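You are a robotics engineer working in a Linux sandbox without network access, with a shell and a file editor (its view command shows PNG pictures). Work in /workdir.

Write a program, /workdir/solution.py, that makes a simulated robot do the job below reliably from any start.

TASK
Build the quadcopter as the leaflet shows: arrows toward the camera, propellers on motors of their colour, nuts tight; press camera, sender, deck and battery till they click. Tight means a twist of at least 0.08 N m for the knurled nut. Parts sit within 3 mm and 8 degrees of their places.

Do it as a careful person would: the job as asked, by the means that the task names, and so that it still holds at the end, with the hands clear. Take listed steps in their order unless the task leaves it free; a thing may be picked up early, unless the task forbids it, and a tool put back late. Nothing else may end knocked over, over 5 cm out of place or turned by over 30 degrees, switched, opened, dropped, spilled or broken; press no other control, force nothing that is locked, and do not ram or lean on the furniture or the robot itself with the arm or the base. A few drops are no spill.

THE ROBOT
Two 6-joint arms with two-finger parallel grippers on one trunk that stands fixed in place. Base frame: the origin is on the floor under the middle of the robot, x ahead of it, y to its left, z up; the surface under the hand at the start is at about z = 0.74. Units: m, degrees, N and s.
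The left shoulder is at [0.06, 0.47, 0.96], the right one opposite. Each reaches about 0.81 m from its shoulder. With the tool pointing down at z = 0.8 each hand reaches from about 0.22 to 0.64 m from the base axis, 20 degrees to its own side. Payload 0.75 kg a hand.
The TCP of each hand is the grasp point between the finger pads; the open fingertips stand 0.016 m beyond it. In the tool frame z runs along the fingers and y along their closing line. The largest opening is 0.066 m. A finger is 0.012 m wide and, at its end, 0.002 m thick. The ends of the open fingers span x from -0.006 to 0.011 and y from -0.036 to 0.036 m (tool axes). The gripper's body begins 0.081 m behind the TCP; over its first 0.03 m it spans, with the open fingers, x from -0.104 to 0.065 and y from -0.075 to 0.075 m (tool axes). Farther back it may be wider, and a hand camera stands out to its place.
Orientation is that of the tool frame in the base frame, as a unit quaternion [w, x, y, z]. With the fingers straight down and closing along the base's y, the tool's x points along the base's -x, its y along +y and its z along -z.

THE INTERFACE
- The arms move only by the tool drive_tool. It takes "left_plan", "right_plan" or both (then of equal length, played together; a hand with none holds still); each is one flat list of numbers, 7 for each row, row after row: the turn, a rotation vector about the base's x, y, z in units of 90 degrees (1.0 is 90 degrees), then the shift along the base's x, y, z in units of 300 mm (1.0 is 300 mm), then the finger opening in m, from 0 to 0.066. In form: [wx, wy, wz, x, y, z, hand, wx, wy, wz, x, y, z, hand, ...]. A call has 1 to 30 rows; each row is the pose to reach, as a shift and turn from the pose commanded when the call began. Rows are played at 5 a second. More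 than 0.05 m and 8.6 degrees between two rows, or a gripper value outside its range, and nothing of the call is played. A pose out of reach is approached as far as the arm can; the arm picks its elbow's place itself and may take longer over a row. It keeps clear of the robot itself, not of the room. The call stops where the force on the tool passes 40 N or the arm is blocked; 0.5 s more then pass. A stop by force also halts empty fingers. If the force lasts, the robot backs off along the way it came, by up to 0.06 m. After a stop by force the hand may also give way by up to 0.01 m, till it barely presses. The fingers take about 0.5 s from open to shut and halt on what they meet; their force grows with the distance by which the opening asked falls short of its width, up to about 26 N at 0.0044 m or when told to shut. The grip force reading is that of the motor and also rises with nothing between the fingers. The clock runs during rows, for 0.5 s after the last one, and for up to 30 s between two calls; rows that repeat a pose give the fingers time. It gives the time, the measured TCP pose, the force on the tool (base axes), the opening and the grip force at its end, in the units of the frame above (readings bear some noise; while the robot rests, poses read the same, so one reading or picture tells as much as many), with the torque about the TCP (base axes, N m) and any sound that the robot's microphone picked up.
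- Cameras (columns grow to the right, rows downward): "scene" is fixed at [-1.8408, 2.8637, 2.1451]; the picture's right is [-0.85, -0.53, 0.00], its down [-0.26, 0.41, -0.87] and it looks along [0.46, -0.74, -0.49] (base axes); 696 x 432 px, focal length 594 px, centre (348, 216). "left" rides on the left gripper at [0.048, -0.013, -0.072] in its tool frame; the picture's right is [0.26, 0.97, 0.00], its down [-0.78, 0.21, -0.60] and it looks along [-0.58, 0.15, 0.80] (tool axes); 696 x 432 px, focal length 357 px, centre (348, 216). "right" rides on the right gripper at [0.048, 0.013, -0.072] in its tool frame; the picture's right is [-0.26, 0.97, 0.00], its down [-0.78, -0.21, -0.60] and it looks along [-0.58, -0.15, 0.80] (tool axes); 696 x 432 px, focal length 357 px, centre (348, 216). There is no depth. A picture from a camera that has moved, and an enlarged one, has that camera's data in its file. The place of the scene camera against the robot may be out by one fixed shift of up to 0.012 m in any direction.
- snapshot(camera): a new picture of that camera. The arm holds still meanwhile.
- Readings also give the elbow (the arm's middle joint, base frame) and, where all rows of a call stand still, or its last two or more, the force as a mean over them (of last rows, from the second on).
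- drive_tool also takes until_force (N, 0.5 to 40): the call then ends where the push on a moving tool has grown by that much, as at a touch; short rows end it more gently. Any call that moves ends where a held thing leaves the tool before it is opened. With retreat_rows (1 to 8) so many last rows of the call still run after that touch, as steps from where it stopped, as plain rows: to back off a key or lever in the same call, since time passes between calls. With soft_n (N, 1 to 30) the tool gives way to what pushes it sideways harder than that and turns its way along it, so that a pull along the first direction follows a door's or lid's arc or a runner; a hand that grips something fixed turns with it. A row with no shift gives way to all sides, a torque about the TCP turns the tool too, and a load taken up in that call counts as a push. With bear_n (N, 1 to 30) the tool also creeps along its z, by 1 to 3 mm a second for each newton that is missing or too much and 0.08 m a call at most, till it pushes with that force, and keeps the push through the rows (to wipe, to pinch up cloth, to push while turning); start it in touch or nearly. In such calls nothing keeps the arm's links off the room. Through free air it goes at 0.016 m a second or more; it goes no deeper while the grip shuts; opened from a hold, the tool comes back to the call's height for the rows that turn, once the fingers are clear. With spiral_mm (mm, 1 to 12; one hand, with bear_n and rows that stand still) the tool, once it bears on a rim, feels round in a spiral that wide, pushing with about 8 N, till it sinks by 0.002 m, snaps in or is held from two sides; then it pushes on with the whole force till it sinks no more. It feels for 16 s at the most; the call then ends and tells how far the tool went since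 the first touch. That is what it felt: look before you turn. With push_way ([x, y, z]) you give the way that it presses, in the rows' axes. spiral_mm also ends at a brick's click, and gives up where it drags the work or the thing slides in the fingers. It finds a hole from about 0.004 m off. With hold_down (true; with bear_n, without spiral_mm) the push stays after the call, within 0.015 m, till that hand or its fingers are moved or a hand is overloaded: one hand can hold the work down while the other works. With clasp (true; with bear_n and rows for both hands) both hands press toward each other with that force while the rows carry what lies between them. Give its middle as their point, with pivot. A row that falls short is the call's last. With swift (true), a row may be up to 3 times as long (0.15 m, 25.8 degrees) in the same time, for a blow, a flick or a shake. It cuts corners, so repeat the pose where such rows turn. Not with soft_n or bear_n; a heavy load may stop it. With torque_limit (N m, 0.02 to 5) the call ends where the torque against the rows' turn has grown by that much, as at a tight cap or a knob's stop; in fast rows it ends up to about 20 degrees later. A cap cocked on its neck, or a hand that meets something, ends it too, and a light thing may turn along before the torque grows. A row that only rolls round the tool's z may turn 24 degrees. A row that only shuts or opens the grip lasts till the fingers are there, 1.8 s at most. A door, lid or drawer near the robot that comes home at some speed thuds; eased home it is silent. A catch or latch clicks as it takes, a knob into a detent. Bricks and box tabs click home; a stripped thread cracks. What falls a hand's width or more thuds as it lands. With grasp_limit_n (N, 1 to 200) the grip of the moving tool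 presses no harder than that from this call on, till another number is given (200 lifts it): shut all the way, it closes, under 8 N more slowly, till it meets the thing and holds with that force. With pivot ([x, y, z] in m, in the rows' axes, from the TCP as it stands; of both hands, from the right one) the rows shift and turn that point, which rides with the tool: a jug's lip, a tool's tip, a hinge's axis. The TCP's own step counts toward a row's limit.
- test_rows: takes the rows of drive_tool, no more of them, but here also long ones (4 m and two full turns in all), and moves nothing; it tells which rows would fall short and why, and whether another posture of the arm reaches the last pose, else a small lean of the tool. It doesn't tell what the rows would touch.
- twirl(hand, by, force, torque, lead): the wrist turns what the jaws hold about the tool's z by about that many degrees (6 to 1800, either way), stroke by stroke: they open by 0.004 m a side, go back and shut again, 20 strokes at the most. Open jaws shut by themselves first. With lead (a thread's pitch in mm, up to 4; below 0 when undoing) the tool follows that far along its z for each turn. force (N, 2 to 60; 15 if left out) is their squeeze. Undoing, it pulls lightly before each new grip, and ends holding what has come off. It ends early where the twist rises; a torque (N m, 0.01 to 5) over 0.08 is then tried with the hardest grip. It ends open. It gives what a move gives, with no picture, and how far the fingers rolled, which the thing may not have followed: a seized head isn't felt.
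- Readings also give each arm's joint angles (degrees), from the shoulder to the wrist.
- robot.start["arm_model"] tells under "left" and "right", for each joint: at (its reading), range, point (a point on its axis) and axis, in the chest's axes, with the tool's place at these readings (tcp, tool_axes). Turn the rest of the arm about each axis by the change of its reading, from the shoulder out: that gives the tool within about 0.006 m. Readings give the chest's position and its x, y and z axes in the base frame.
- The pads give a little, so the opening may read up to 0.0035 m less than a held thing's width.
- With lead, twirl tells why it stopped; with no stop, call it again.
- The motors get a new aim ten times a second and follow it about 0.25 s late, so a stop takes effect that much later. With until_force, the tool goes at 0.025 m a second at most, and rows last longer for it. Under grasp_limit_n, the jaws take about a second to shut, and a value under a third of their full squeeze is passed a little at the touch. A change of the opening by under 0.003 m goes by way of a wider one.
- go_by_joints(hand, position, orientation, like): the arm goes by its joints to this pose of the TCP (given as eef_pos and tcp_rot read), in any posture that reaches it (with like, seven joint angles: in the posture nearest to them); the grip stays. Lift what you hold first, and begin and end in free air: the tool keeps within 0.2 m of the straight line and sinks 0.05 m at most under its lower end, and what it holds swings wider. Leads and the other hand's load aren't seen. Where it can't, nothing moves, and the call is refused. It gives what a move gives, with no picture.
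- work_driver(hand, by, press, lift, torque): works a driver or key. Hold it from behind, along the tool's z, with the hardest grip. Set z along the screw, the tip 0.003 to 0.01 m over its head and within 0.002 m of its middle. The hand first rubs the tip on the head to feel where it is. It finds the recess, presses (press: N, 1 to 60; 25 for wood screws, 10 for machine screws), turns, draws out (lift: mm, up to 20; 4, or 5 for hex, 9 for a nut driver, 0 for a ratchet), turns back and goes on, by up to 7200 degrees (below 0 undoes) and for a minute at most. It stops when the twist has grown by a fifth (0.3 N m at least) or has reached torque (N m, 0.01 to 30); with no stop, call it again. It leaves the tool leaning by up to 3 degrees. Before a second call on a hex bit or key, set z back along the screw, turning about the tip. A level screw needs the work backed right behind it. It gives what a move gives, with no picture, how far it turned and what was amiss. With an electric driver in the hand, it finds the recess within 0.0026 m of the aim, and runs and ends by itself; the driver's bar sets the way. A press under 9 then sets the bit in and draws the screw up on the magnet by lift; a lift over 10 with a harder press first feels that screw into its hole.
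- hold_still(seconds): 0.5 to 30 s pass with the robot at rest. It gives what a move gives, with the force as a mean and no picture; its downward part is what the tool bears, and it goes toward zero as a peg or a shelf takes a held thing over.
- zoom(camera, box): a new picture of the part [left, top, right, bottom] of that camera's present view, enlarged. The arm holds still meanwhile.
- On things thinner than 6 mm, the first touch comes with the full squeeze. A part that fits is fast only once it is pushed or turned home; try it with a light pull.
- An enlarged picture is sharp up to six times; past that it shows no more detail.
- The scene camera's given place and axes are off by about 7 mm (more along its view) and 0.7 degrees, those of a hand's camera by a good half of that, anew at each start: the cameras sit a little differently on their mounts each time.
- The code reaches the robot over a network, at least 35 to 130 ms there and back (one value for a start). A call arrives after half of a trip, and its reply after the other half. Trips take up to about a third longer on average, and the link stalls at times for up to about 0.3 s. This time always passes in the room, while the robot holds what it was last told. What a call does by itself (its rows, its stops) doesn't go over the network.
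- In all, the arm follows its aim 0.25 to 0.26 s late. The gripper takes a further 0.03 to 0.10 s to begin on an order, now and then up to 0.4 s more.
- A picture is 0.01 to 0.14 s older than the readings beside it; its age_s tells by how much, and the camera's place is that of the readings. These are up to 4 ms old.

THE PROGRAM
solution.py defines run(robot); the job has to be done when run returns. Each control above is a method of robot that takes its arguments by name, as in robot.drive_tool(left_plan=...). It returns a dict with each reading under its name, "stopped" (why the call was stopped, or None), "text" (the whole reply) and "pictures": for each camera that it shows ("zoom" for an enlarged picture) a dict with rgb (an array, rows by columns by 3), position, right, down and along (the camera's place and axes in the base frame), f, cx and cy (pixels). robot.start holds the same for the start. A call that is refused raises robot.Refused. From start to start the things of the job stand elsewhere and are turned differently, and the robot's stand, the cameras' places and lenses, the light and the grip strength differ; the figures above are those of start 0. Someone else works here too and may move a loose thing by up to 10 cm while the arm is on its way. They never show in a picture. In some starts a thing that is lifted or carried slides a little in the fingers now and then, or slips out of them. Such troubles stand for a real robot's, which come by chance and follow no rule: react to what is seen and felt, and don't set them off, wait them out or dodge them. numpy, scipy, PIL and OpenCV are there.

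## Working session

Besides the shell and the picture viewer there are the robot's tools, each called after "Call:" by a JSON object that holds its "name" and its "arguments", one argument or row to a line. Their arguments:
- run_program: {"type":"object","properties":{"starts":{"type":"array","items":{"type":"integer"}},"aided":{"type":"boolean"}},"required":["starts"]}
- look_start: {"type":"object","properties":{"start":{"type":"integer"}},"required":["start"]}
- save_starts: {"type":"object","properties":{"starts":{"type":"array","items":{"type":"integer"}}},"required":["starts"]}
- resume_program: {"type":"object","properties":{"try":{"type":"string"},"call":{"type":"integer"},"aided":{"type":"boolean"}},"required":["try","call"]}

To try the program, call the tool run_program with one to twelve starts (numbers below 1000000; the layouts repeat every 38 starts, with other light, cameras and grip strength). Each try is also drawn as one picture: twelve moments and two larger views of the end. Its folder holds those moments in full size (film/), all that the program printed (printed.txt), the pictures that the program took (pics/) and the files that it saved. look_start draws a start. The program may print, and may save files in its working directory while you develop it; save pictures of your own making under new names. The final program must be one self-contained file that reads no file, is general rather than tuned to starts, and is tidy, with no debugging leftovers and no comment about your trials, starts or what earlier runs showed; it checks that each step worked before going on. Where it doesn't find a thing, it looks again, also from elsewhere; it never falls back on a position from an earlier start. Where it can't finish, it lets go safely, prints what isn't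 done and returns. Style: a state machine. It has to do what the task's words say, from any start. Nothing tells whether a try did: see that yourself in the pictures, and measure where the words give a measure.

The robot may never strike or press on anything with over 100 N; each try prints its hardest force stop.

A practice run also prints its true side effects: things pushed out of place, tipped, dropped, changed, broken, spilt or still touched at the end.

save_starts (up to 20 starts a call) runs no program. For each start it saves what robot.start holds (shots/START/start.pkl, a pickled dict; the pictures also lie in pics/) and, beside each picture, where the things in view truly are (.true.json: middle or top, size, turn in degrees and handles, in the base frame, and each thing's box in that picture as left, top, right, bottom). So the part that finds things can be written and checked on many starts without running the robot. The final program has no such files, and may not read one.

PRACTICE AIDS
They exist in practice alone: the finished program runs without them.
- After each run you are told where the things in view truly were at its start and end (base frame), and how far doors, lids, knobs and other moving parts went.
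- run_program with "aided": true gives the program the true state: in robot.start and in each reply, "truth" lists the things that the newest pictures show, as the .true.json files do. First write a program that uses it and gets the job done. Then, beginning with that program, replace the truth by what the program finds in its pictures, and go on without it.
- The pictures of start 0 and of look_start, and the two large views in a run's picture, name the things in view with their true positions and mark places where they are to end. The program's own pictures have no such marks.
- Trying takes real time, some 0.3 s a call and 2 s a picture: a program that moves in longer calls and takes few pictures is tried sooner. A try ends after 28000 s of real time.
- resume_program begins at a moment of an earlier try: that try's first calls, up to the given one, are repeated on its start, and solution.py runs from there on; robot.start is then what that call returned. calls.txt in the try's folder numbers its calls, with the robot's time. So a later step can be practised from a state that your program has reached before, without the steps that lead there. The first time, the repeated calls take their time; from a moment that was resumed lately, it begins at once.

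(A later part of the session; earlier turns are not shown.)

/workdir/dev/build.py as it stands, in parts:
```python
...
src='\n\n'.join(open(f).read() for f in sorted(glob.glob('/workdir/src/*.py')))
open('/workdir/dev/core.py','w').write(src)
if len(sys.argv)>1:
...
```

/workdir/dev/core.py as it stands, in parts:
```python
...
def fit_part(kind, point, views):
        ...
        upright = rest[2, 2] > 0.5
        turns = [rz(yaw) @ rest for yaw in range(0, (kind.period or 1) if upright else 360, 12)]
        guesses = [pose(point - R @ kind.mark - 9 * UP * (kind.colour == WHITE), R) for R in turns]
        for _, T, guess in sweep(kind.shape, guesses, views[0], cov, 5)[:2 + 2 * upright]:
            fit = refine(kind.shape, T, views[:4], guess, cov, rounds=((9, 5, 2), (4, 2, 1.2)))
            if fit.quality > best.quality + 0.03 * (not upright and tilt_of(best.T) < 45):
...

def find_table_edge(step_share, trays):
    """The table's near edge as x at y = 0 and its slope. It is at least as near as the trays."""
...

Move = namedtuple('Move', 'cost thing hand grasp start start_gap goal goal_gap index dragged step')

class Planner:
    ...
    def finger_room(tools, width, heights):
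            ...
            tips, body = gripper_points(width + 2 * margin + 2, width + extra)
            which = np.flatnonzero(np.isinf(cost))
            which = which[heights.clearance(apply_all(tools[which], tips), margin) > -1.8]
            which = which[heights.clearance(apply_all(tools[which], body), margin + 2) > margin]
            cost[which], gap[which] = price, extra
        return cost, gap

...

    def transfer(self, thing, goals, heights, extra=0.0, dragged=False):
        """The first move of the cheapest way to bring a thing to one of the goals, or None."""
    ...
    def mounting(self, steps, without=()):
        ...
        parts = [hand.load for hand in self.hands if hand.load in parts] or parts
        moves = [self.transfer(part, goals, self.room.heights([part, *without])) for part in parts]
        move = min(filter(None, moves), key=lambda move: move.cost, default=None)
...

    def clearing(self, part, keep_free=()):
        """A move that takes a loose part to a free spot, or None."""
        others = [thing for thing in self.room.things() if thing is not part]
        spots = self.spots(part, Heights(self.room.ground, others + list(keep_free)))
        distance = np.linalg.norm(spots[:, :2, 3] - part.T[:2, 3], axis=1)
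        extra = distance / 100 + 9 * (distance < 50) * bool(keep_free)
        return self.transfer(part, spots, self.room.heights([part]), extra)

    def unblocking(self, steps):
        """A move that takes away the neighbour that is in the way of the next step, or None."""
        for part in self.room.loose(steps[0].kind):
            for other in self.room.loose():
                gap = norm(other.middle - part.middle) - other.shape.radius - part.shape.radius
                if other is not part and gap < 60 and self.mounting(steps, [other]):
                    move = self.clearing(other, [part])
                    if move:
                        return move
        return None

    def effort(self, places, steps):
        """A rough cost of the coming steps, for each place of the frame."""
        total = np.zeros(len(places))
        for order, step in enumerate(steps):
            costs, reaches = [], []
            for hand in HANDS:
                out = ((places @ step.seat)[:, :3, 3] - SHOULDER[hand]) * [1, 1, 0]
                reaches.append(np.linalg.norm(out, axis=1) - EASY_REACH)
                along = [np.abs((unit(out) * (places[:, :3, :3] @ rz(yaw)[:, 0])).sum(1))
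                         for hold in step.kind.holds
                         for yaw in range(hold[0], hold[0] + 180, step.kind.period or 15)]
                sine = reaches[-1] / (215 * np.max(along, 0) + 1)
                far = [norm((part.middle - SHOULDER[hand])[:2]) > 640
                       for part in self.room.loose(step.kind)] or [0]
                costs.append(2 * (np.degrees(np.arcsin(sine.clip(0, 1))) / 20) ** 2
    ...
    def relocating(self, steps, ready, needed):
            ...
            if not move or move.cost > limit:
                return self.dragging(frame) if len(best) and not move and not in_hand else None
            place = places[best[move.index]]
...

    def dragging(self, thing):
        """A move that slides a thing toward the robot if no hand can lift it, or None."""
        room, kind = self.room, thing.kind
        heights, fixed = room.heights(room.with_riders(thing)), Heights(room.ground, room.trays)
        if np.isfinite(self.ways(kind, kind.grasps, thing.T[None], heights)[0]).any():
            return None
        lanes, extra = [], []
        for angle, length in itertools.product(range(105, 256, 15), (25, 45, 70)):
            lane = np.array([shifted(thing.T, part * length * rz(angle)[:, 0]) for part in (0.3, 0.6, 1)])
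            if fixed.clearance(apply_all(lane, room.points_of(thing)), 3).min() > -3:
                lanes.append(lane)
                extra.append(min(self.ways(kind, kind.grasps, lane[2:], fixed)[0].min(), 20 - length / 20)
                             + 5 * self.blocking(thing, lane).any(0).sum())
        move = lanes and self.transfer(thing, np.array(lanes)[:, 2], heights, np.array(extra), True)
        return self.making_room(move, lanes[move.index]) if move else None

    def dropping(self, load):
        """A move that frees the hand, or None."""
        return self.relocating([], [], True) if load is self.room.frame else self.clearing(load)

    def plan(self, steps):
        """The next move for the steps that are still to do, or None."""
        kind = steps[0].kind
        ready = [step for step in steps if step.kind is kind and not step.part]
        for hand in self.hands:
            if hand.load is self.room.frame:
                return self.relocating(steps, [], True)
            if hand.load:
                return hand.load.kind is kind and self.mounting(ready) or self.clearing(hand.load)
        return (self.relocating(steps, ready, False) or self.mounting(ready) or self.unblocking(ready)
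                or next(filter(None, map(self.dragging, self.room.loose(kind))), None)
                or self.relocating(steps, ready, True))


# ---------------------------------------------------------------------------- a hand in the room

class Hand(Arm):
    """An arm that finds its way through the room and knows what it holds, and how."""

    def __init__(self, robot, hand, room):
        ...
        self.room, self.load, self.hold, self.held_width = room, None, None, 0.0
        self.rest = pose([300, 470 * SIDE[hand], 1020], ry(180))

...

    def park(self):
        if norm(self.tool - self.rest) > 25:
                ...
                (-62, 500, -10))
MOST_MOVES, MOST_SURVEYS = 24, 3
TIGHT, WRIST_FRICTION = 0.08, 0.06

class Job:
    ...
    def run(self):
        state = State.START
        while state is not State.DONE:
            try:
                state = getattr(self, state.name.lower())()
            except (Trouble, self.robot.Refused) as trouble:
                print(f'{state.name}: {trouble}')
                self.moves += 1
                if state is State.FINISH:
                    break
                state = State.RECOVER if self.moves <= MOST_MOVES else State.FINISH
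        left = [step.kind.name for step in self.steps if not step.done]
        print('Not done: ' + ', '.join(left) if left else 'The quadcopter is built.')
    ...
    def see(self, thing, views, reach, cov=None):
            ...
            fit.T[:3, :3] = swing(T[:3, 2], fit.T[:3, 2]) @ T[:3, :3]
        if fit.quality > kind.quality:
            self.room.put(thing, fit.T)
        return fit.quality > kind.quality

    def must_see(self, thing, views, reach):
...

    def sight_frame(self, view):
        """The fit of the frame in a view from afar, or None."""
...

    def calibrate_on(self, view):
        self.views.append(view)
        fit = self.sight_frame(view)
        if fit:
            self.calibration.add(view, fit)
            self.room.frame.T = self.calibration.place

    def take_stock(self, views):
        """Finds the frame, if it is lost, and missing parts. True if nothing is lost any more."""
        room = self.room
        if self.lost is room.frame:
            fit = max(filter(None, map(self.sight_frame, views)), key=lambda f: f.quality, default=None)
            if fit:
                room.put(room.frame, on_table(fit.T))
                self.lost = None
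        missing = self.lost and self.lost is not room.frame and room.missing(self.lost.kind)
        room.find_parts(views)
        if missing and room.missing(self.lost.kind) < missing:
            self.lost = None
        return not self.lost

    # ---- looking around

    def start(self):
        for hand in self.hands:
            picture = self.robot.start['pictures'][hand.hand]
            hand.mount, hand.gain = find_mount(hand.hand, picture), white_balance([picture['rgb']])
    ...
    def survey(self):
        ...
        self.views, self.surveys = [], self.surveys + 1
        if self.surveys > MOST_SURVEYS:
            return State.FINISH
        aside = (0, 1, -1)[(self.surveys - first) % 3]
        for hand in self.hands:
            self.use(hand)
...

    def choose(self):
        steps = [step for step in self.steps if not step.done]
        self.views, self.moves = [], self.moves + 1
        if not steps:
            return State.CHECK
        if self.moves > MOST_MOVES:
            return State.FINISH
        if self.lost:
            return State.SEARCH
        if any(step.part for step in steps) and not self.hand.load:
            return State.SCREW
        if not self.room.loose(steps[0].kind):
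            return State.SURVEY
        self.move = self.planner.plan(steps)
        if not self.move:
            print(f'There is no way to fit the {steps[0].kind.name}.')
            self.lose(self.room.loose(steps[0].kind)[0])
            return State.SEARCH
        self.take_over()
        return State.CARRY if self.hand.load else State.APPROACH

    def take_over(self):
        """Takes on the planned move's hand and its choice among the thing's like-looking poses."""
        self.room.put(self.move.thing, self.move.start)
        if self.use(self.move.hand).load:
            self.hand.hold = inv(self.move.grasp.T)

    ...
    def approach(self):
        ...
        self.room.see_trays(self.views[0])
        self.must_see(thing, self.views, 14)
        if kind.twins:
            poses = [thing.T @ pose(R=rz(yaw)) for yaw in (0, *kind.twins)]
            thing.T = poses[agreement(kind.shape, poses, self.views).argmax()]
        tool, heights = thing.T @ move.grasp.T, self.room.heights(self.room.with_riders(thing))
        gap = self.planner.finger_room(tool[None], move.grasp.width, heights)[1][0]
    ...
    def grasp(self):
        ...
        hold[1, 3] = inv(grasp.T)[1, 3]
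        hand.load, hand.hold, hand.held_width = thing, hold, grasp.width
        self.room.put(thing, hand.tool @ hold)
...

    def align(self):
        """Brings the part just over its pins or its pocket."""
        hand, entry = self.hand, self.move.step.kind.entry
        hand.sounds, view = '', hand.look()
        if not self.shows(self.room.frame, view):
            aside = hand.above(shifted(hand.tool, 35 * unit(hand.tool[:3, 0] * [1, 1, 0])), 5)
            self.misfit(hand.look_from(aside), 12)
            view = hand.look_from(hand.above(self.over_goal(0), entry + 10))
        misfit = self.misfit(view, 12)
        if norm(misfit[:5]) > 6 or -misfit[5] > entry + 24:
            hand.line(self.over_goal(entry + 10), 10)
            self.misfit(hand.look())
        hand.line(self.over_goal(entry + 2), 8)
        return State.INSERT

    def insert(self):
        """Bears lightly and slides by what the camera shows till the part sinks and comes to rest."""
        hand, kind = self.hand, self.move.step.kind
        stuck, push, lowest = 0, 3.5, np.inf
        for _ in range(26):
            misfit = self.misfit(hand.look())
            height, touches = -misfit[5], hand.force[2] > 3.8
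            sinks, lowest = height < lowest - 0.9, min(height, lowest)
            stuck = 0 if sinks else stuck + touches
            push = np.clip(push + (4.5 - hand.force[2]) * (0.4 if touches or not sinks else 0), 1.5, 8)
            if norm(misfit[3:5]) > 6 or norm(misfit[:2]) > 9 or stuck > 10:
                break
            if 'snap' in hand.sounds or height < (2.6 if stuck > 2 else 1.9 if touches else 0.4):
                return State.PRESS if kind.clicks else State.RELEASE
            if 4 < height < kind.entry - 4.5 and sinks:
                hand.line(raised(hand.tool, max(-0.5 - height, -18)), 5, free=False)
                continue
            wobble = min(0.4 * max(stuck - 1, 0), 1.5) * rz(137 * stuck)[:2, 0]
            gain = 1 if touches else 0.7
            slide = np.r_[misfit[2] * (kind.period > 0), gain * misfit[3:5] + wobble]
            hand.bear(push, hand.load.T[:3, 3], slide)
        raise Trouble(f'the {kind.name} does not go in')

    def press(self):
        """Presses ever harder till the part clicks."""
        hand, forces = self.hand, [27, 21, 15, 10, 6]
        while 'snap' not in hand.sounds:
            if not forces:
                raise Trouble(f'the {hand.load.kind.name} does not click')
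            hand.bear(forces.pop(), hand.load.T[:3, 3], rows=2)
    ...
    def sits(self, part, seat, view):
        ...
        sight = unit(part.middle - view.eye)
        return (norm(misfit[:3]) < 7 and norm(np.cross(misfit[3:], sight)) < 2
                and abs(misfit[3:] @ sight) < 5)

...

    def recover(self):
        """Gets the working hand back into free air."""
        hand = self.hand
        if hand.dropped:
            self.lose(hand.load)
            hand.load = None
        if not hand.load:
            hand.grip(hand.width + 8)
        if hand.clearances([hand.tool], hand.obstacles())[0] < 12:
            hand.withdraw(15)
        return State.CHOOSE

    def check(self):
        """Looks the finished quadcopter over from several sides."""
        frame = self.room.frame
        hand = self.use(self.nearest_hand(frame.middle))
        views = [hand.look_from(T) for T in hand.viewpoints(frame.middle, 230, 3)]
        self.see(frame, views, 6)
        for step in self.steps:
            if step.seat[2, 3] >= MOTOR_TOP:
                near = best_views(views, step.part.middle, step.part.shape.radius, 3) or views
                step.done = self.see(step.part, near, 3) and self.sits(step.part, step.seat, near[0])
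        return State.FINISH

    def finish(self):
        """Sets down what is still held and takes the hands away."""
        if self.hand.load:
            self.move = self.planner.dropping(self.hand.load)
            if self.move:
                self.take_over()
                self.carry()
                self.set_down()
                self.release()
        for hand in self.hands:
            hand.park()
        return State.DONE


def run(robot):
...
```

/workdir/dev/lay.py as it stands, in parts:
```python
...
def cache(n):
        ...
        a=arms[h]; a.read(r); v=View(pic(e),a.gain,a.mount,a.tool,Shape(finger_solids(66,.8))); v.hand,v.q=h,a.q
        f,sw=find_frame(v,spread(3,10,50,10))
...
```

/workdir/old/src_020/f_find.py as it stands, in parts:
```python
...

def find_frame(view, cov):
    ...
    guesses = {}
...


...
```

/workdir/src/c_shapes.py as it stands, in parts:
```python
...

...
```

```bash
cd /workdir/dev; cat > /tmp/e1.py <<'E'
import sys; sys.path.insert(0,'/workdir/dev')
from ed import *
# ---- kinds
fn('c_','Kind','''
class Kind:
    """What there is to know about one kind of part.

    mark: the colour that gives it away, where that is, and the size range of its patch.
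    holds: (yaw of the tool, width, fingertip heights with the best first).
    asides: how far off its middle it may be held, away from the hand's camera, and at what cost.
    entry: how far above its seat it meets the first pin or wall.
    slides: from how far above its seat it slides home by itself or is pressed home.
    period: the turn after which it looks the same; reversible: so it does upside down.
    twins: the turns after which it only has the same outline.
    rests: the ways it can lie besides upright; lean: how far from level it tends to lie.
    ends: the ways to set it down so that it can be stood up next, or topples upright.
    quality: the least share of its edges that must show for it to count as found.
    """

    def __init__(self, name, solids, mark, holds, entry=0, slides=2.6, period=360, reversible=False,
                 twins=(), rests=(), ends=(), lean=0.5, clicks=False, quality=0.2, asides=((0, 0),)):
        self.name, self.shape, self.holds = name, Shape(solids), holds
        self.colour, self.mark, self.sizes = mark[0], np.array(mark[1], float), mark[2:]
        self.entry, self.slides, self.period, self.twins = entry, slides, period, twins
        self.rests, self.ends = [np.eye(3), *rests], ends
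        self.lean, self.clicks, self.quality = lean, clicks, quality
        self.height = self.shape.corners[:, 2].max()
        flips = [pose(), pose(self.height * UP, rx(180))][:1 + reversible]
        self.symmetries = np.array([pose(R=rz(yaw)) @ flip for flip in flips
                                    for yaw in range(0, 360, period or 15)])
        steepest = 90 if any(abs(R[2, 2]) < 0.5 for R in rests) else 45
        self.grasps = [Grasp(grasp_pose(yaw + flip, pitch, height, off), width, 1.5 * rank + cost)
                       for yaw, width, heights in holds for rank, height in enumerate(heights)
                       for flip in (0, 180)[:1 + (period == 360)]
                       for pitch in range(-steepest, steepest + 1, 5) for off, cost in asides]

    def rest(self, T):
        """The way of lying that is nearest to a pose."""
        return max(self.rests, key=lambda R: ((T @ self.symmetries)[:, 2, :3] @ R[2]).max())

    def turns(self, rest, step):
        """The different-looking ways to turn it on the table as it lies."""
        full = (self.period or 1) if abs(rest[2, 2]) > 0.9 else 360
        return [rz(yaw) @ rest for yaw in range(0, full, step)]

    def tugs(self):
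        """Crooked or far-off grasps that only serve to drag it nearer."""
        if self in FRAMES:
            holds = [(pose([x, y, 0]), yaw, 27.8, 19, 0) for x, y in MOTORS for yaw in range(0, 180, 15)]
        else:
            holds = [(pose(off * np.ptp(self.shape.corners @ rz(yaw)[:, 0]) * rz(yaw)[:, 0]), yaw + twist,
                      min(width + abs(twist) * (0.2 + width / 200), 53), heights[0], abs(twist) / 5)
                     for yaw, width, heights in self.holds for twist in (-35, -20, 0, 20, 35)
                     for off in (-0.27, 0, 0.27)]
        return [Grasp(pose(R=rz(quarter)) @ T @ grasp_pose(yaw + flip, pitch, height), width, cost)
                for T, yaw, width, height, cost in holds for flip in (0, 180)
                for quarter in (0, 90)[:1 + (self.period < 180)] for pitch in range(-45, 46, 5)]

    def turnovers(self, rest):
        """Grasps on its body, as it lies in one way, that serve to turn it on to an end."""
        body, grasps = self.shape.solids[0].corners, []
        for end, way, angle, depth in itertools.product(self.ends, (-1, 1), range(0, 53, 3), (1.5, 3)):
            axis = unit(np.cross(rest[2], end[2]).round(6))
            along = -turn(angle * axis) @ rest[2]
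            R = np.c_[way * np.cross(axis, along), way * axis, along]
            if 0 < np.ptp(body @ axis) < OPEN - 13:
                grasps.append(Grasp(pose(body.mean(0) + depth * along - R @ TIP, R),
                                    round(np.ptp(body @ axis), 1), 3 - depth))
        return grasps
''')
p='/workdir/src/c_shapes.py'; s=open(p).read()
a=s.index("POWER_BOARD = Kind"); b=s.index("KIT = {")
s=s[:a]+'''TOPPLING = rx(79), rx(-79), ry(79), ry(-79)
POWER_BOARD = Kind('power board', power_board_solids(), (RED, (0, 0, 4), 30, 62),
                   [(90, 43.9, (-0.3,)), (0, 41.9, (-0.3,))], 21, 5.5, twins=(90, 180, 270),
                   rests=(rx(180),), ends=TOPPLING)
SPACER = Kind('spacer', spacer_solids(), (ORANGE, (0, 0, 3), 30, 60), [(0, 38, (1.5,))], 15.4, 5.5,
              period=90)
FLIGHT_BOARD = Kind('flight board', flight_board_solids(), (BLUE, (0, 0, 3), 25, 56),
                    [(90, 37.9, (-0.3,)), (0, 37.9, (-0.3,))], 10.4, 5.5, twins=(90, 180, 270),
                    rests=(rx(180),), ends=TOPPLING, quality=0.16)
CAMERA = Kind('camera', camera_solids(), (WHITE, (0, 0, 10), 3, 24), [(90, 18.9, (12, 15.5))], 7.8,
              rests=(rx(-90), ry(90), ry(-90), ry(180)), ends=(rx(-90),), clicks=True, quality=0.33,
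              asides=((0, 0), (-3, 1), (3, 1)))
SENDER = Kind('sender', sender_solids(), (RED, (0, 0, 40), 7, 24),
              [(90, 24, (8, 11)), (0, 13.8, (8, 11))], 4.9, period=180, rests=(rx(90), ry(90)),
              clicks=True, quality=0.33, asides=((0, 0), (-3, 1), (3, 1)))
STANDOFF = Kind('standoff', standoff_solids(), (PURPLE, (0, 0, 14), 7, 60),
                [(0, 9.6, (18, 22))], 35, 8, period=0, reversible=True, rests=(rx(90),))
DECK = Kind('deck', deck_solids(), (ORANGE, (0, 0, 8), 65, 105), [(90, 41.8, (6, 8.5))], 7,
            period=180, rests=(rx(180),), ends=TOPPLING[:1], lean=5, clicks=True,
            asides=((-20, 0), (0, 5), (22, 5)))
PROPELLERS = {colour: Kind(name + ' propeller', propeller_solids(colour),
                           (colour, (0, 0, 4), 105, 145), [(0, 13.7, (3,))], 17, 10, period=180)
              for name, colour in (('blue', BLUE), ('green', GREEN))}
NUT = Kind('nut', nut_solids(), (HOLE, (0, 0, 12), 1.5, 10), [(0, 16.6, (4, 7.5))], 4, period=0,
           rests=(rx(90), rx(180)), ends=(rx(90),), quality=0.42)
BATTERY = Kind('battery', battery_solids(), (YELLOW, (0, 0, 18), 62, 115), [(90, 34.4, (16, 21))],
               9, period=180, rests=(rx(90), ry(90), ry(180)), ends=(rx(90),), lean=2, clicks=True,
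               asides=((-12, 0), (0, 3), (10, 3)))
'''+s[b:]
open(p,'w').write(s)
# ---- arm
fn('e_','bearing','''
    def bearing(self, force, point, slide, before=np.zeros(3)):
        """The aim that presses a point straight down from here, while the wrist alone turns it
        by slide[0] degrees and shifts it by slide[1:], coming from the slide before."""
        J = jacobian(self.hand, self.q + self.offsets, point)
        wrist = np.linalg.solve(J[2:5, 3:].T @ J[2:5, 3:] + 0.03 * np.eye(3), J[2:5, 3:].T)
        aim = self.aim_for(self.q + np.r_[0, 0, 0, wrist @ slide],
                           np.r_[0, 0.15 * force, 0, wrist @ (slide - before)])
        return aim - force * np.degrees(J[5]) / 1e3 * COMPLIANCE
''')
fn('e_','bear','''
    def bear(self, force, point, slide=np.zeros(3), rows=1):
        if not self.play(self.steps(self.aim, self.bearing(force, point, slide), rows)):
            raise Trouble(self.stopped)

    def tap(self, force, point, slides):
        """Eases a point, slides it and presses it down again, once for each slide."""
        aims = [self.bearing(push, point, slide, before)
                for before, slide in zip([np.zeros(3), *slides], slides)
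                for push in (-0.4, -0.4, force, force)]
        if not self.play(aims):
            raise Trouble(self.stopped)
''')
# ---- planner
fn('i_','ways','''
    def ways(self, symmetries, grasps, poses, heights, care=1.0):
        """Cost, finger gap and best symmetry of each grasp, for each pose of a part and each hand."""
        tools = poses[:, None, None] @ symmetries[:, None] @ np.array([g.T for g in grasps])
        widths = np.broadcast_to([g.width for g in grasps], tools.shape[:3])
        tilt, roll = np.degrees(np.arccos(np.clip([-tools[..., 2, 2], tools[..., 2, 1]], -1, 1)))
        level = (tilt < 63) & (np.abs(roll - 90) < 30)
        cost, gap = np.full((2, *tilt.shape), np.inf), np.zeros(tilt.shape)
        for own, hand in zip(cost, self.hands):
            q = hand.joints_for(tools[level])
            strain = 0.002 * np.abs(q[:, 5]) + 3 * ramp(q[:, 2], 46, 24) ** 2 + ramp(np.abs(q[:, 5]), 155, 169)
            reached = hand.reaches(tools[level]) & hand.reaches(raised(tools[level], 50))
            own[level] = np.where(reached, strain, np.inf)
        for width in {g.width for g in grasps}:
            which = np.isfinite(cost).any(0) & (widths == width)
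            price, gap[which] = self.finger_room(tools[which], width, heights)
            cost[:, which] += price
        cost += care * (tilt / 20) ** 2 + ((roll - 90) / 15) ** 2 + [g.cost / 2 for g in grasps]
        best = cost.argmin(2)
        gap = gap[np.arange(len(poses))[:, None], best, np.arange(len(grasps))]
        return np.array([cost.min(2), gap, best]).transpose(0, 2, 1, 3)

    def ease(self, kind, poses, heights):
        """The cost of the best grasp on a part, for each of some poses."""
        return self.ways(kind.symmetries, kind.grasps, poses, heights)[0].min((1, 2), initial=np.inf)
''')
sub('i_','''            which = np.flatnonzero(np.isinf(cost))
            which = which[heights.clearance(apply_all(tools[which], tips), margin) > -1.8]
            which = which[heights.clearance(apply_all(tools[which], body), margin + 2) > margin]
            cost[which], gap[which] = price, extra
''','''            for which in np.array_split(np.flatnonzero(np.isinf(cost)), 1 + len(tools) // 500):
                which = which[heights.clearance(apply_all(tools[which], tips), margin) > -1.8]
                which = which[heights.clearance(apply_all(tools[which], body), margin + 2) > margin]
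                cost[which], gap[which] = price, extra
''')
fn('i_','spots','''
    def spots(self, part, heights, rests=()):
        """Free places to set a part down, upright or as it lies: between the hands and near it."""
        kind, side = part.kind, np.sign(part.T[1, 3])
        grid = np.array([(x, y, 0.0) for x in range(250, 600, 14) for y in range(-448, 449, 14)])
        grid[:, 2] = self.room.floor(grid)
        between = np.max([np.linalg.norm(grid - SHOULDER[hand], axis=1) for hand in HANDS], 0)
        near = np.linalg.norm(grid - [380, 250 * side, TABLE], axis=1)
        rests = rests or [R for R in kind.rests if R[2, 2] > 0.9 or R is kind.rest(part.T)]
        poses = []
        for R in [R for rest in rests for R in kind.turns(rest, 30)]:
            middle = R @ kind.shape.middle * [1, 1, 0] + (kind.shape.corners @ R[2]).min() * UP
            points = kind.shape.points @ R.T - middle
            if 0.1 < R[2, 2] < 0.5:
                points = points - points[:, 2:] * R[:, 2]
            points = grid[:, None] + points
            free = (heights.under(points, 10) <= grid[:, 2:]).all(1)
            free &= on_map(self.room.bare, points - [15, 0, 0]).all(1)
            for distance, count in ((between, 6), (near, 3)):
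                left = free.copy()
                for _ in range(count):
                    if left.any():
                        point = grid[left][distance[left].argmin()]
                        left &= np.linalg.norm(grid - point, axis=1) > 30
                        poses.append(pose(point - middle, R))
        return np.array(poses).reshape(-1, 4, 4)
''')
fn('i_','transfer','''
    def transfer(self, thing, goals, heights, extra=0.0, care=1.0, grasps=()):
        """The first move of the cheapest way to bring a thing to one of the goals, or None."""
        symmetries = thing.kind.symmetries
        holder = [hand for hand in self.hands if hand.load is thing]
        grasps = (grasps or thing.kind.grasps) + [
            Grasp(inv(raised(hand.hold, 2.5)), hand.held_width, 0) for hand in holder]
        start = self.ways(symmetries, grasps, thing.T[None], heights)[:, 0]
        for hand in holder:
            start[0] = np.inf
            start[:, self.hands.index(hand), -1] = 0
        if np.isinf(start[0]).all():
            return None
        ends, extra = self.ways(symmetries, grasps, goals, heights, care), extra + np.zeros(len(goals))
        if (start[0] + ends[0]).min(initial=np.inf) > REGRASP + 1 and thing is not self.room.frame:
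            spots = self.spots(thing, heights)
            stops = self.ways(symmetries, grasps, spots, heights)
            onward = (ends[0] + extra[:, None, None]).min(0, initial=np.inf)
            for _ in range(2):
                rest = (stops[0] + onward).min((1, 2)) + REGRASP
                onward = np.minimum(onward, (stops[0] + rest[:, None, None]).min(0, initial=np.inf))
            goals, ends, extra = np.r_[goals, spots], np.hstack([ends, stops]), np.r_[extra, rest]
        total = start[0] + ends[0] + extra[:, None, None]
        if not np.isfinite(total).any():
            return None
        index, hand, grasp = np.unravel_index(total.argmin(), total.shape)
        (_, start_gap, first), (_, goal_gap, last) = start[:, hand, grasp], ends[:, index, hand, grasp]
        first, last = symmetries[[int(first), int(last)]]
        return Move(total.min(), thing, self.hands[hand], grasps[grasp]._replace(T=last @ grasps[grasp].T),
                    thing.T @ first @ inv(last), start_gap, goals[index], goal_gap, index)
''')
sub('i_',"index dragged step')","index dragged step',\n                  defaults=(False, None))")
sub('i_',"moves = [self.transfer(part, goals, self.room.heights([part, *without])) for part in parts]",
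 "moves = [self.transfer(part, goals, self.room.heights([part, *without]), care=3) for part in parts]")
fn('i_','clearing','''
    def clearing(self, part, keep_free=()):
        """A move that takes a loose part to a free spot where it can be picked up again, or None."""
        others = [thing for thing in self.room.things() if thing is not part]
        later = Heights(self.room.ground, others + list(keep_free))
        spots = self.spots(part, later)
        distance = np.linalg.norm(spots[:, :2, 3] - part.T[:2, 3], axis=1)
        extra = distance / 100 + 9 * (distance < 50) * bool(keep_free)
        return self.transfer(part, spots, self.room.heights([part]),
                             extra + self.ease(part.kind, spots, later).clip(0, 20))

    def righting(self, part):
        """A move toward turning a part that lies upside down or on its side on to an end, or None."""
        kind, heights, rest = part.kind, self.room.heights([part]), part.kind.rest(part.T)
        if not kind.ends or any(rest[2] @ R[2] > 0.9 for R in (np.eye(3), *kind.ends)):
            return None
        return self.transfer(part, self.spots(part, heights, kind.ends), heights,
                             grasps=kind.turnovers(rest))

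    def sparing(self, steps):
        """A move that takes away a loose part that the propellers would shut in, or None."""
        room = self.room
        blades = [Thing(step.kind.shape, room.frame.T @ step.seat) for step in steps
                  if {step.kind, steps[0].kind} <= set(PROPELLERS.values())]
        for part in room.loose():
            if any(norm(blade.middle - part.middle) < 110 + part.shape.radius for blade in blades):
                now = room.heights([part])
                costs = [self.ease(part.kind, part.T[None], h)[0] for h in (now, Heights(now.cells, blades))]
                move = costs[1] > costs[0] + REGRASP and self.clearing(part, blades)
                if move:
                    return move
        return None
''')
fn('i_','dragging','''
    def dragging(self, thing):
        """A move that slides a thing toward the robot if no hand can lift it, or None."""
        room, kind, fixed = self.room, thing.kind, self.room.trays
        heights, plain = room.heights(room.with_riders(thing)), np.eye(4)[None]
        if np.isfinite(self.ease(kind, thing.T[None], heights)[0]):
            return None
        fixed = Heights(room.ground, fixed if thing is room.frame else fixed + room.assembly())
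        lanes = [np.array([shifted(thing.T, part * length * rz(angle)[:, 0]) for part in (0.3, 0.6, 1)])
                 for angle in range(105, 256, 15) for length in (25, 45, 70)]
        lanes = [lane for lane in lanes
                 if fixed.clearance(apply_all(lane, room.points_of(thing)), 3).min() > -3]
        tugs = kind.tugs()
        costs = self.ways(plain, tugs, thing.T[None], heights)[0, 0].min(0)
        tugs, moves = [tugs[i] for i in np.argsort(costs)[:60]], []
        for index, lane in enumerate(lanes):
            cost, gap, _ = self.ways(plain, tugs, np.r_[thing.T[None], lane], heights)
            total = (cost[0] + cost[1:].max(0) + 5 * self.blocking(thing, lane).any(0).sum()
                     + min(self.ease(kind, lane[2:], fixed)[0], 20 - norm(lane[2] - thing.T) / 20))
            hand, tug = np.unravel_index(total.argmin(), total.shape)
            if np.isfinite(total.min()):
                moves.append(Move(total.min(), thing, self.hands[hand], tugs[tug], thing.T,
                                  gap[0, hand, tug], lane[2], gap[3, hand, tug], index, True))
        move = min(moves, key=lambda move: move.cost, default=None)
        return move and self.making_room(move, lanes[move.index])
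''')
fn('i_','plan','''
    def plan(self, steps):
        """The next move for the steps that are still to do, or None."""
        kind = steps[0].kind
        ready = [step for step in steps if step.kind is kind and not step.part]
        for hand in self.hands:
            if hand.load is self.room.frame:
                return self.relocating(steps, [], True)
            if hand.load:
                worth_trying = hand.load.kind is kind and hand.tries < 2
                return worth_trying and self.mounting(ready) or self.clearing(hand.load)

        def for_any_part(way):
            return next(filter(None, map(way, self.room.loose(kind))), None)

        return (self.relocating(steps, ready, False) or self.sparing(steps) or self.mounting(ready)
                or for_any_part(self.righting) or self.unblocking(ready) or for_any_part(self.dragging)
                or self.relocating(steps, ready, True))
''')
# ---- hand
sub('j_','''        self.rest = pose(''','''        self.tries = 0
        self.rest = pose(''')
sub('j_','''    def park(self):''','''    def let_go(self):
        """Lowers the load on to whatever is under it and leaves it there."""
        self.line(raised(self.tool, -self.clearances([self.tool], self.obstacles(), 0)[0]), 6, free=False)
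        self.load = None
        self.grip(self.width + 8)
        self.withdraw()

    def park(self):''')
# ---- frame search
fn('f_','find_frame','''
def find_frame(view, cov):
    """The bare frame's fit and kind, from its motors. Its front is where the orange cradle is."""
    motors = [(b.middle, colour) for colour in (BLUE, GREEN)
              for b in blobs(view, colour, TABLE + MOTOR_TOP - 1)
              if 20 < b.width < 45 and b.length < 1.45 * b.width]
    cradles = [b.middle for b in blobs(view, ORANGE, TABLE + 15, 9) if 12 < b.length < 45]
    points = np.array([(x, y, MOTOR_TOP - 1) for x, y in MOTORS] + [(0, -64, 15)])
    guesses = {}
    for (a, _), (b, _) in itertools.combinations(motors, 2):
        for i, j in itertools.permutations(range(4), 2):
            if abs(norm(b - a) / norm(points[j] - points[i]) - 1) > 0.2:
                continue
            R = swing(points[j] - points[i], b - a)
            T = pose((a + b - R @ (points[i] + points[j])) / 2, R)
            places = apply(T, points)
            match = tuple((k, n) for k in range(4) for n, (p, _) in enumerate(motors)
                          if norm(p - places[k]) < 28)
            swapped = {motors[n][1] != MOTOR_COLOURS[k] for k, n in match}
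            if len(swapped) == 1 and any(norm(cradle - places[4]) < 25 for cradle in cradles):
                pixels = view.project([motors[n][0] for _, n in match])[0]
                T, misfit = fit_points(view, T, points[[k for k, _ in match]], pixels, cov)
                guesses[match] = misfit - 30 * len(match), T, FRAMES[swapped.pop()]
    best = Fit(np.eye(4), cov), None
    for _, T, kind in sorted(guesses.values(), key=lambda guess: guess[0])[:2]:
        fit = refine(kind.shape, T, [view], T, cov, rounds=((10, 6, 3), (6, 3, 1.5), (3, 1.2, 0.8)))
        if fit.quality > best[0].quality:
            best = fit, kind
    return best
''')
sub('h_','''def find_table_edge(''','''def likeliest_place(frame, views):
    """Where the colours of the motors say that the frame has got to, turned by 75 degrees at most."""
    cells = coarse_cells() + MOTOR_TOP * UP
    seen = [(view.clear(cells), view.at(view.project(cells)[0])) for view in views]
    shares = {colour: np.sqrt(ring_mean(sum(free * suits(colour, rgb) for free, rgb in seen)
                                        / (0.5 + sum(free for free, _ in seen)), 0, 3.5).clip(0))
              for colour in (BLUE, GREEN)}
    best = 0, frame.T
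    for yaw in yaw_of(frame.T) + np.arange(-75, 76, 3):
        score = sum(np.roll(shares[colour], np.rint(-rz(yaw)[:2, :2] @ motor / COARSE).astype(int), (0, 1))
                    for motor, colour in zip(MOTORS, motor_colours(frame.kind)))
        if score.max() > best[0]:
            best = score.max(), pose(cells.reshape(-1, 3)[score.argmax()], rz(yaw))
    return on_table(best[1])


def find_table_edge(''')
sub('c_','''def leaflet(frame):
    """The steps in the leaflet's order."""
    colours = MOTOR_COLOURS if frame is FRAMES[0] else MOTOR_COLOURS[::-1]
''','''def motor_colours(frame):
    return MOTOR_COLOURS if frame is FRAMES[0] else MOTOR_COLOURS[::-1]


def leaflet(frame):
    """The steps in the leaflet's order."""
    colours = motor_colours(frame)
''')
sub('f_','''        turns = [rz(yaw) @ rest for yaw in range(0, (kind.period or 1) if upright else 360, 12)]
        guesses = [pose(point - R @ kind.mark - 9 * UP * (kind.colour == WHITE), R) for R in turns]
''','''        guesses = [pose(point - R @ kind.mark - 9 * UP * (kind.colour == WHITE), R)
                   for R in kind.turns(rest, 12)]
''')
# ---- job
sub('k_','''        while state is not State.DONE:
            try:
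                state = getattr(self, state.name.lower())()
            except (Trouble, self.robot.Refused) as trouble:
                print(f'{state.name}: {trouble}')
                self.moves += 1
                if state is State.FINISH:
                    break
                state = State.RECOVER if self.moves <= MOST_MOVES else State.FINISH
''','''        while state is not State.DONE and self.moves < MOST_MOVES + 10:
            try:
                state = getattr(self, state.name.lower())()
            except (Trouble, self.robot.Refused) as trouble:
                print(f'{state.name}: {trouble}')
                state, self.moves = State.RECOVER, self.moves + 1
''')
fn('k_','shows','''
    def showing(self, view):
        """How many of the frame's edge samples should show past the fingers and other things."""
        frame = self.room.frame
        return Outline(frame.shape, frame.T, view, self.room.around(frame)).weight.sum()
''')
sub('k_','''        if fit.quality > kind.quality:
            self.room.put(thing, fit.T)
        return fit.quality > kind.quality
''','''        seen = fit.quality > (0.2 if thing is self.room.frame else 0.25)
        if seen:
            self.room.put(thing, fit.T)
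        return seen
''')
fn('k_','misfit','''
    def misfit(self, view):
        """The turn and shift from the load to its seat, as far as a view shows them."""
        frame = self.room.frame
        self.see_load(view)
        if self.showing(view) > ENOUGH_EDGES and not self.see(frame, [view], 3):
            self.see(frame, [view], 6)
        return difference(frame.T @ self.move.step.seat, self.hand.load.T)
''')
sub('k_','MOST_MOVES, MOST_SURVEYS = 24, 3\n','MOST_MOVES, MOST_SURVEYS, ENOUGH_EDGES = 30, 3, 55\n')
fn('k_','sight_frame','')
fn('k_','calibrate_on','''
    def calibrate_on(self, view):
        """Keeps a view from afar, and learns from it if it shows the frame."""
        frame = self.room.frame
        self.views.append(view)
        fit, kind = find_frame(view, spread(3, 10, 50, 10))
        if frame and (fit.quality < 0.3 or kind is not frame.kind):
            fit = locate(frame.shape, [frame.T], [view], spread(2, 3, 10, 5), 15)
        if fit.quality > 0.3:
            if not frame:
                self.room.frame, self.steps = Thing(kind.shape, fit.T, kind), leaflet(kind)
            self.calibration.add(view, fit)
            self.room.frame.T = self.calibration.place
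''')
fn('k_','take_stock','''
    def take_stock(self, views):
        """Finds the frame again, and missing parts. True if nothing is lost any more."""
        room, frame, before = self.room, self.room.frame, self.room.frame.T
        for T in (before, likeliest_place(frame, views)):
            room.put(frame, T)
            near = sorted(views, key=self.showing, reverse=True)[:3]
            if near and self.showing(near[0]) > ENOUGH_EDGES and self.see(frame, near, 8):
                room.put(frame, on_table(frame.T))
                self.lost = None if self.lost is frame else self.lost
                break
        else:
            room.put(frame, before)
        missing = self.lost and self.lost is not frame and room.missing(self.lost.kind)
        room.find_parts(views)
        if missing and room.missing(self.lost.kind) < missing:
            self.lost = None
        return not self.lost
''')
sub('k_','''        if self.surveys > MOST_SURVEYS:
            return State.FINISH
''','''        if self.surveys > MOST_SURVEYS:
            self.moves = max(self.moves, MOST_MOVES)
            return State.FINISH
''')
fn('k_','choose','''
    def choose(self):
        steps = [step for step in self.steps if not step.done]
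        self.views, self.moves = [], self.moves + 1
        if self.moves > MOST_MOVES:
            return State.FINISH
        if self.lost:
            return State.SEARCH
        if not steps:
            return State.CHECK
        if any(step.part for step in steps) and not self.hand.load:
            return State.SCREW
        if not self.room.loose(steps[0].kind):
            return State.SURVEY
        self.move = self.planner.plan(steps)
        if self.move:
            self.take_over()
            return State.CARRY if self.hand.load else State.APPROACH
        print(f'There is no way to fit the {steps[0].kind.name} as things lie.')
        hand = self.use(self.nearest_hand(self.room.frame.middle))
        thing = hand.load or self.room.loose(steps[0].kind)[0]
        if hand.load:
            hand.let_go()
        self.lose(thing)
        return State.SEARCH
''')
sub('k_',"self.hand.hold = inv(self.move.grasp.T)","self.hand.hold = inv(self.hand.tool) @ self.move.start")
sub('k_','''        self.must_see(thing, self.views, 14)
''','''        self.must_see(thing, self.views, 14)
        frame = self.room.frame
        if 0 < norm(frame.middle - thing.middle) < 190 and self.showing(self.views[0]) > 3 * ENOUGH_EDGES:
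            self.must_see(frame, self.views, 5)
''')
sub('k_',"hand.load, hand.hold, hand.held_width = thing, hold, grasp.width","hand.load, hand.hold, hand.held_width, hand.tries = thing, hold, grasp.width, 0")
fn('k_','align','''
    def align(self):
        """Brings the part just over its pins or its pocket. If it hides the frame, peeks past it."""
        hand, frame, entry = self.hand, self.room.frame, self.move.step.kind.entry
        hand.sounds, hand.tries, view = '', hand.tries + 1, hand.look()
        self.see_load(view)
        if self.showing(view) < ENOUGH_EDGES or not self.see(frame, [view], 12):
            aside = hand.above(shifted(hand.tool, 35 * unit(hand.tool[:3, 0] * [1, 1, 0])), 15)
            self.must_see(frame, [hand.look_from(aside)], 12)
            view = hand.look_from(hand.above(self.over_goal(0), entry + 10))
        misfit = self.misfit(view)
        if norm(misfit[:5]) > 6 or -misfit[5] > entry + 24:
            hand.line(self.over_goal(entry + 10), 10)
            self.misfit(hand.look())
        hand.line(self.over_goal(entry + 2), 8)
        return State.INSERT
''')
fn('k_','insert','''
    def insert(self):
        """Bears lightly and slides by what the camera shows till the part sinks and comes to rest.
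        Where it stands on a pin or a wall, taps all round that place."""
        hand, kind = self.hand, self.move.step.kind
        stuck, push, lowest = 0, 3.5, np.inf
        for _ in range(32):
            misfit = self.misfit(hand.look())
            height, off, touches = -misfit[5], norm(misfit[3:5]), hand.force[2] > 3.8
            sinks, lowest = height < lowest - 0.9, min(height, lowest)
            stuck = 0 if sinks else stuck + touches
            push = np.clip(push + 0.4 * max(4.5 - hand.force[2], -2) * (touches or not sinks), 2.5, 8)
            home = height < (kind.slides if stuck > 1 else 1.9 if touches else 0.4) and off < 2.2
            if home or 'snap' in hand.sounds:
                return State.PRESS if kind.clicks else State.RELEASE
            if off > 6 or norm(misfit[:2]) > 9 or stuck > 5 or height < -4:
                break
            slide = np.r_[misfit[2] * (kind.period > 0), (1 if touches else 0.7) * misfit[3:5]]
            threaded = 4 < height < kind.entry - 4.5
            if threaded and sinks and kind not in PROPELLERS.values():
                hand.line(raised(hand.tool, max(-0.5 - height, -18)), 5, free=False)
            elif touches and not sinks:
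                radius = (0.7, 1.2, 0.5, 1.6, 0.9)[stuck - 1]
                ring = [np.r_[0, radius * rz(60 * k + 30 * stuck)[:2, 0]] for k in range(6)]
                hand.tap(push, hand.load.T[:3, 3], slide + np.array(ring + [np.zeros(3)]))
            else:
                hand.bear(push + threaded, hand.load.T[:3, 3], slide)
        raise Trouble(f'the {kind.name} does not go in')
''')
sub('k_','''        return (norm(misfit[:3]) < 7 and norm(np.cross(misfit[3:], sight)) < 2
                and abs(misfit[3:] @ sight) < 5)''','''        return (norm(misfit[:3]) < 7 and norm(np.cross(misfit[3:], sight)) < 2
                and abs(misfit[3:] @ sight) < (2.8 if np.ptp(part.shape.corners[:, 0]) > 30 else 5))''')
fn('k_','check','''
    def check(self):
        """Looks the finished quadcopter over from both sides."""
        frame, views = self.room.frame, []
        for hand in self.hands:
            views += [hand.look_from(T) for T in self.use(hand).viewpoints(frame.middle, 230, 2)]
        for step in self.steps:
            part, verdicts = step.part, []
            for view in best_views(views, part.middle, part.shape.radius, 3 * (step.seat[2, 3] >= MOTOR_TOP)):
                if self.see(frame, [view], 6) and self.see(part, [view], 3):
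                    verdicts.append(self.sits(part, step.seat, view))
            step.done = any(verdicts) or not verdicts
        self.moves = MOST_MOVES
        return State.FINISH
''')
fn('k_','finish','''
    def finish(self):
        """Sets down what is still held and takes the hands away."""
        for hand in self.hands:
            if hand.load:
                self.hand, self.move = hand, self.planner.dropping(hand.load)
                if self.move and self.moves < MOST_MOVES + 5:
                    self.take_over()
                    self.carry()
                hand.let_go()
        for hand in self.hands:
            hand.park()
        return State.DONE
''')
fn('k_','recover','''
    def recover(self):
        """Gets the working hand back into free air."""
        for hand in self.hands:
            if hand.dropped:
                self.lose(hand.load)
                hand.load = None
        hand = self.hand
        if not hand.load:
            hand.grip(hand.width + 8)
        if hand.clearances([hand.tool], hand.obstacles())[0] < 12:
            hand.withdraw(15)
        return State.CHOOSE
''')
E
python /tmp/e1.py && python build.py && cat t_plan.py lay.py | head -70
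```

```text
from lay import *
K={k.name:k for k in KIT}
class FA(Arm):
    def __init__(s,h): s.hand=h; s.offsets=np.zeros(6); s.load=None
def mkroom(n):
    d=pickle.load(open(f'../cache/room{n}.pkl','rb')); room=Room(); room.ground,room.bare=d['ground'],d['bare']; room.frame=Thing(FRAMES[0].shape,d['F'],FRAMES[0])
    room.trays=[Thing(s,T) for s,T in zip((RIM,RIM,ELECTRONICS_RESTS),d['trays'])]; room.parts=[]
    for k,T in d['parts']:
        th=Thing(K[k].shape,T,K[k]); th.T=raised(T,max(0,room.floor(th.middle)-apply(T,th.shape.corners)[:,2].min())); room.parts.append(th)
    return room
if __name__=='__main__':
  for n in map(int,sys.argv[1:]):
    room=mkroom(n); P=Planner(room,[FA(h) for h in HANDS]); steps=leaflet(FRAMES[0]); out=[]; t0=time.time(); F=room.frame.T
    for it in range(45):
        todo=[s for s in steps if not s.done]
        if not todo: break
        m=P.plan(todo)
        if not m: out.append('FAIL '+todo[0].kind.name); break
        a,b=(round(180-tilt_of(T@m.grasp.T)) for T in(m.start,m.goal)); nm=m.thing.kind.name[:2]+'~'*m.dragged
        tag=f"{nm}{m.hand.hand[0].upper()}{a}{'/'+str(b) if abs(a-b)>3 else ''}{'!'*(int(m.start_gap<13)+int(m.start_gap<8))}{'?'*(int(m.goal_gap<13)+int(m.goal_gap<8))}"
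        room.put(m.thing,m.goal)
        if m.step: m.step.part=m.thing; m.step.done=True; m.thing.seat=m.step.seat; out.append(tag if max(a,b)>15 or '!' in tag or '?' in tag else '.')
        else: out.append(f"[{tag}>{m.goal[0,3]:.0f},{m.goal[1,3]:.0f}]")
    print(n,f"({F[0,3]:.0f},{F[1,3]:.0f})",' '.join(out).replace('. ','.'),f'{time.time()-t0:.0f}s',flush=True)
from dv import *
def rundir(n): return [d for d in glob.glob(f'/workdir/runs/01[6-9]_start{n}')][0]
def truths(L):
    out=[]
    for e in L:
        for t in e['r'].get('truth',[]):
            if 'centre' in t and not any(o['name']==t['name'] and norm(np.subtract(o['centre'],t['centre']))<.004 for o in out): out.append(t)
    return out
def cache(n):
    run=rundir(n); R=FakeRobot(run); arms={h:Arm(R,h) for h in HANDS}; C=Calibration(arms); S=list(shots(run)); info=[]
    for h,a in arms.items():
        a.mount=find_mount(h,R.start['pictures'][h])[1]; a.gain=white_balance([R.start['pictures'][h]['rgb']])
    for e,h,r in S:
        a=arms[h]; a.read(r); v=View(pic(e),a.gain,a.mount,a.tool,Shape(finger_solids(66,.8))); v.hand,v.q=h,a.q
        f,sw=find_frame(v,spread(3,10,50,10))
        if f.quality<.3 and e['tag']=='calib': f=locate(FRAMES[0].shape,[C.place()],[v],spread(2,3,10,5),15)
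        if f.quality>.3:
            if not C.places: C.new_place(f.T)
            C.add(v,f); C.solve()
        info.append((list(e['r']['pictures'].values())[0],h,a.q,e['tag'],f.quality))
    d=dict(views=info,arms={h:(a.offsets,a.mount,a.gain) for h,a in arms.items()},F=C.place(),truth=truths(load(run)),misses=np.array(C.misses))
    pickle.dump(d,open(f'/workdir/cache/{n}.pkl','wb')); return d
def layout(n,views=True):
    d=pickle.load(open(f'/workdir/cache/{n}.pkl','rb')); V=[]; fing=Shape(finger_solids(66,.8))
    for p,h,q,tag,_ in d['views'] if views else []:
        o,m,g=d['arms'][h]; v=View(dict(p,rgb=cv2.imread(p['file'])[...,::-1]),g,m,forward(h,q+o),fing); v.hand,v.q,v.tag=h,q,tag; V.append(v)
    d['V']=V; return d
if __name__=='__main__':
    for n in map(int,sys.argv[1:]):
        d=cache(n); print(n,len(d['truth']),len(d['misses']),np.std(d['misses'],0),flush=True)
```

```bash
cd /workdir/dev; (OMP_NUM_THREADS=1 python t_plan.py $(seq 0 18) > /tmp/p1.txt 2>&1 &) ; OMP_NUM_THREADS=1 timeout 570 python t_plan.py $(seq 19 37) > /tmp/p2.txt 2>&1; cat /tmp/p1.txt /tmp/p2.txt | cut -c1-230 | head -40
```

```text
0 (445,56) [frL0>360,36] ....seL5? .......[frL0>360,-12] .....nuR20 . 21s
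1 (382,-122) [frR0>390,-84] poL15! .[flL4>292,-84] ......[stL0>320,0] .deR21 ....[frR0>370,-144] ...nuR5! [baL0>306,0] . 21s
2 (474,-90) [nuR0>362,-224] [caL0>281,-18] [frR0>360,-36] ............blR25 ....[nuL40>390,224] .. 28s
3 (536,-110) [caL5>393,24] [frR5>420,-60] [poL0>404,182] poL15? spL15? [flL10>432,14] .....stL20 [stL20>334,-14] .deL21 ...grR25 .[frR0>420,-60] .... 20s
4 (548,-95) [frR10>410,-60] ..flL26 .seL20 ...[stL1>320,-14] ....[nuR0>404,-266] [frR0>410,-180] ......[baL1>362,0] . 18s
5 (522,-10) [frR25>440,12] ...caL10? ...[frL5>380,-12] ..deL1! ..[blR15>474,14] .....[nuL5>306,-14] .. 19s
6 (504,64) [frL5>400,48] ..........[nuR0>376,-112] [frL0>360,-24] ...grR20 ...nuR20 . 18s
7 (445,-66) [nuL0>334,42] [frR0>340,-24] ..........[nuL15>292,42] ..grR19 ...nuR0! nuR5! . 24s
8 (514,-131) [frR0>390,-84] .......[frR0>360,-84] ...[nuL0>306,28] ....[frR0>390,-84] ..... 22s
9 (469,-61) [frR5>420,0] ....seL15? ...stL20 ..[frR5>420,-48] ....[frR0>420,-36] .nuR20 nuR20 . 14s
10 (458,-88) [frR0>370,-60] poL10? ..[caL0>292,-33] .....[stL45>278,-56] .deL14/5! .....[frR0>370,-60] ..nuR20 . 28s
11 (430,-83) [frR0>370,-24] ...[caL20>317,60] .....stL20 ....grR25 ...[nuR5>348,28] .. 25s
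12 (471,-61) [frR0>360,-12] ........stL20 ....grR25 ...nuR20 . 21s
13 (465,-50) [frR5>350,-12] ............[blR15>446,28] .....[nuR0!>278,0] .. 19s
14 (468,-22) [frL15>420,24] ........[stL40/50>404,266] .....[grR1>460,-70] grL25 .[frL5>420,0] ..nuR25 . 23s
15 (444,-34) [frR0>390,0] ....seL10! ........[grR19>418,84] ....[nuR10>376,56] .. 18s
16 (553,-43) [baL2>446,238] [nuL0>418,42] [frR20>420,-12] ....[seL40>376,70] seR15? ...stL20 ..[frR0>450,-108] ....[frR0>470,-108] ..nuR25 [baL5>446,0] . 22s
17 (485,-103) [frR0>390,-84] poL15? spL15? ..[seL0>348,28] ...stL20 [stL0>320,0] .[deL1>334,0] .[nuR0>306,-28] [nuR0>418,-252] ........[baL1>320,0] . 22s
19 (487,-60) [frR5>360,-36] ....[seL0>348,14] .....deL14/0! [nuR0>376,-210] ......... 21s
20 (501,-25) [frL20>380,-24] ...[caL0>372,25] ..........[grR15>390,70] ....[nuR5>334,42] .. 22s
21 (536,49) [frL15>410,24] .............[grR0>418,-84] grL20 .[frL0>440,36] ..[nuR30>376,0] .. 18s
22 (469,-87) [caR1>365,-66] [frR0>370,0] ....[seL46>334,-84] seR5? ........[grR0>362,-98] ...nuR5! [nuR20>334,84] .. 21s
23 (426,-20) [frR5>370,24] ....[seL30>362,266] .........[grR5>334,-70] ....[nuR30>362,-28] .. 19s
24 (493,44) [frL10>400,36] ...caL5! ......[frL0>390,0] ..[blR20>474,28] .....nuR20! . 19s
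25 (465,-63) [seL0>376,70] [frR0>360,-12] .............grR25 ...nuR20 . 19s
26 (498,18) [frL15>410,48] ........[frL0>360,24] .....[grR0>362,-98] grL20 ...[nuR5>348,-28] .. 20s
27 (467,-180) .spR20 [flL8>292,-70] .[caL5>292,-33] .[seR30/60>334,28] ...[frR0>360,-108] .......[frR0>400,-180] ...[nuR35>334,28] .[baL1>292,-56] . 28s
28 (493,-41) [frR10>370,24] ........[stL45>390,-28] .....[grR5>334,-70] ....[nuR20>362,-28] .. 26s
29 (467,13) [frL15>380,-12] ............[blR20>306,112] .....nuR25 [ba~R35>586,-81] [baR30>292,-28] . 17s
30 (503,49) [frL10>390,72] .........[nuR0>362,-84] [frL5>360,-36] .......... 22s
31 (406,-52) [frR0>370,0] ....[seL35/55>362,56] ....stL20 deL14/0! ...[grR0>362,-98] ..nuR0!! [nuR30>334,-196] .[nuR30>334,84] .. 27s
32 (558,35) [frL30>420,84] ...........[blR0>418,-56] .grR20 [grR0>418,-56] ..[frL0>450,48] ..[nuR25>348,-28] .. 19s
33 (498,-48) [caL0>351,52] [frR10>360,-12] .............grR25 ...nuR20 . 19s
34 (534,-82) [caL0>338,81] [frR10>460,-24] ........[frR5>430,-120] [stL20>334,0] .[deL0>348,42] ......[frR0>450,-72] ...[baL1>348,-14] . 19s
35 (530,-105) [seR0>348,-84] [frR5>430,-72] poL20 spL20 flL19! .....[stL0>320,28] ...blR25 ...[frR0>410,-48] .... 19s
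36 (474,-35) [frR10>380,0] .............[grR0>376,-98] grL20 ...nuR35 . 19s
37 (442,-65) [frR0>360,-12] ............[blR5>460,-28] .....nuR20 . 17s
```

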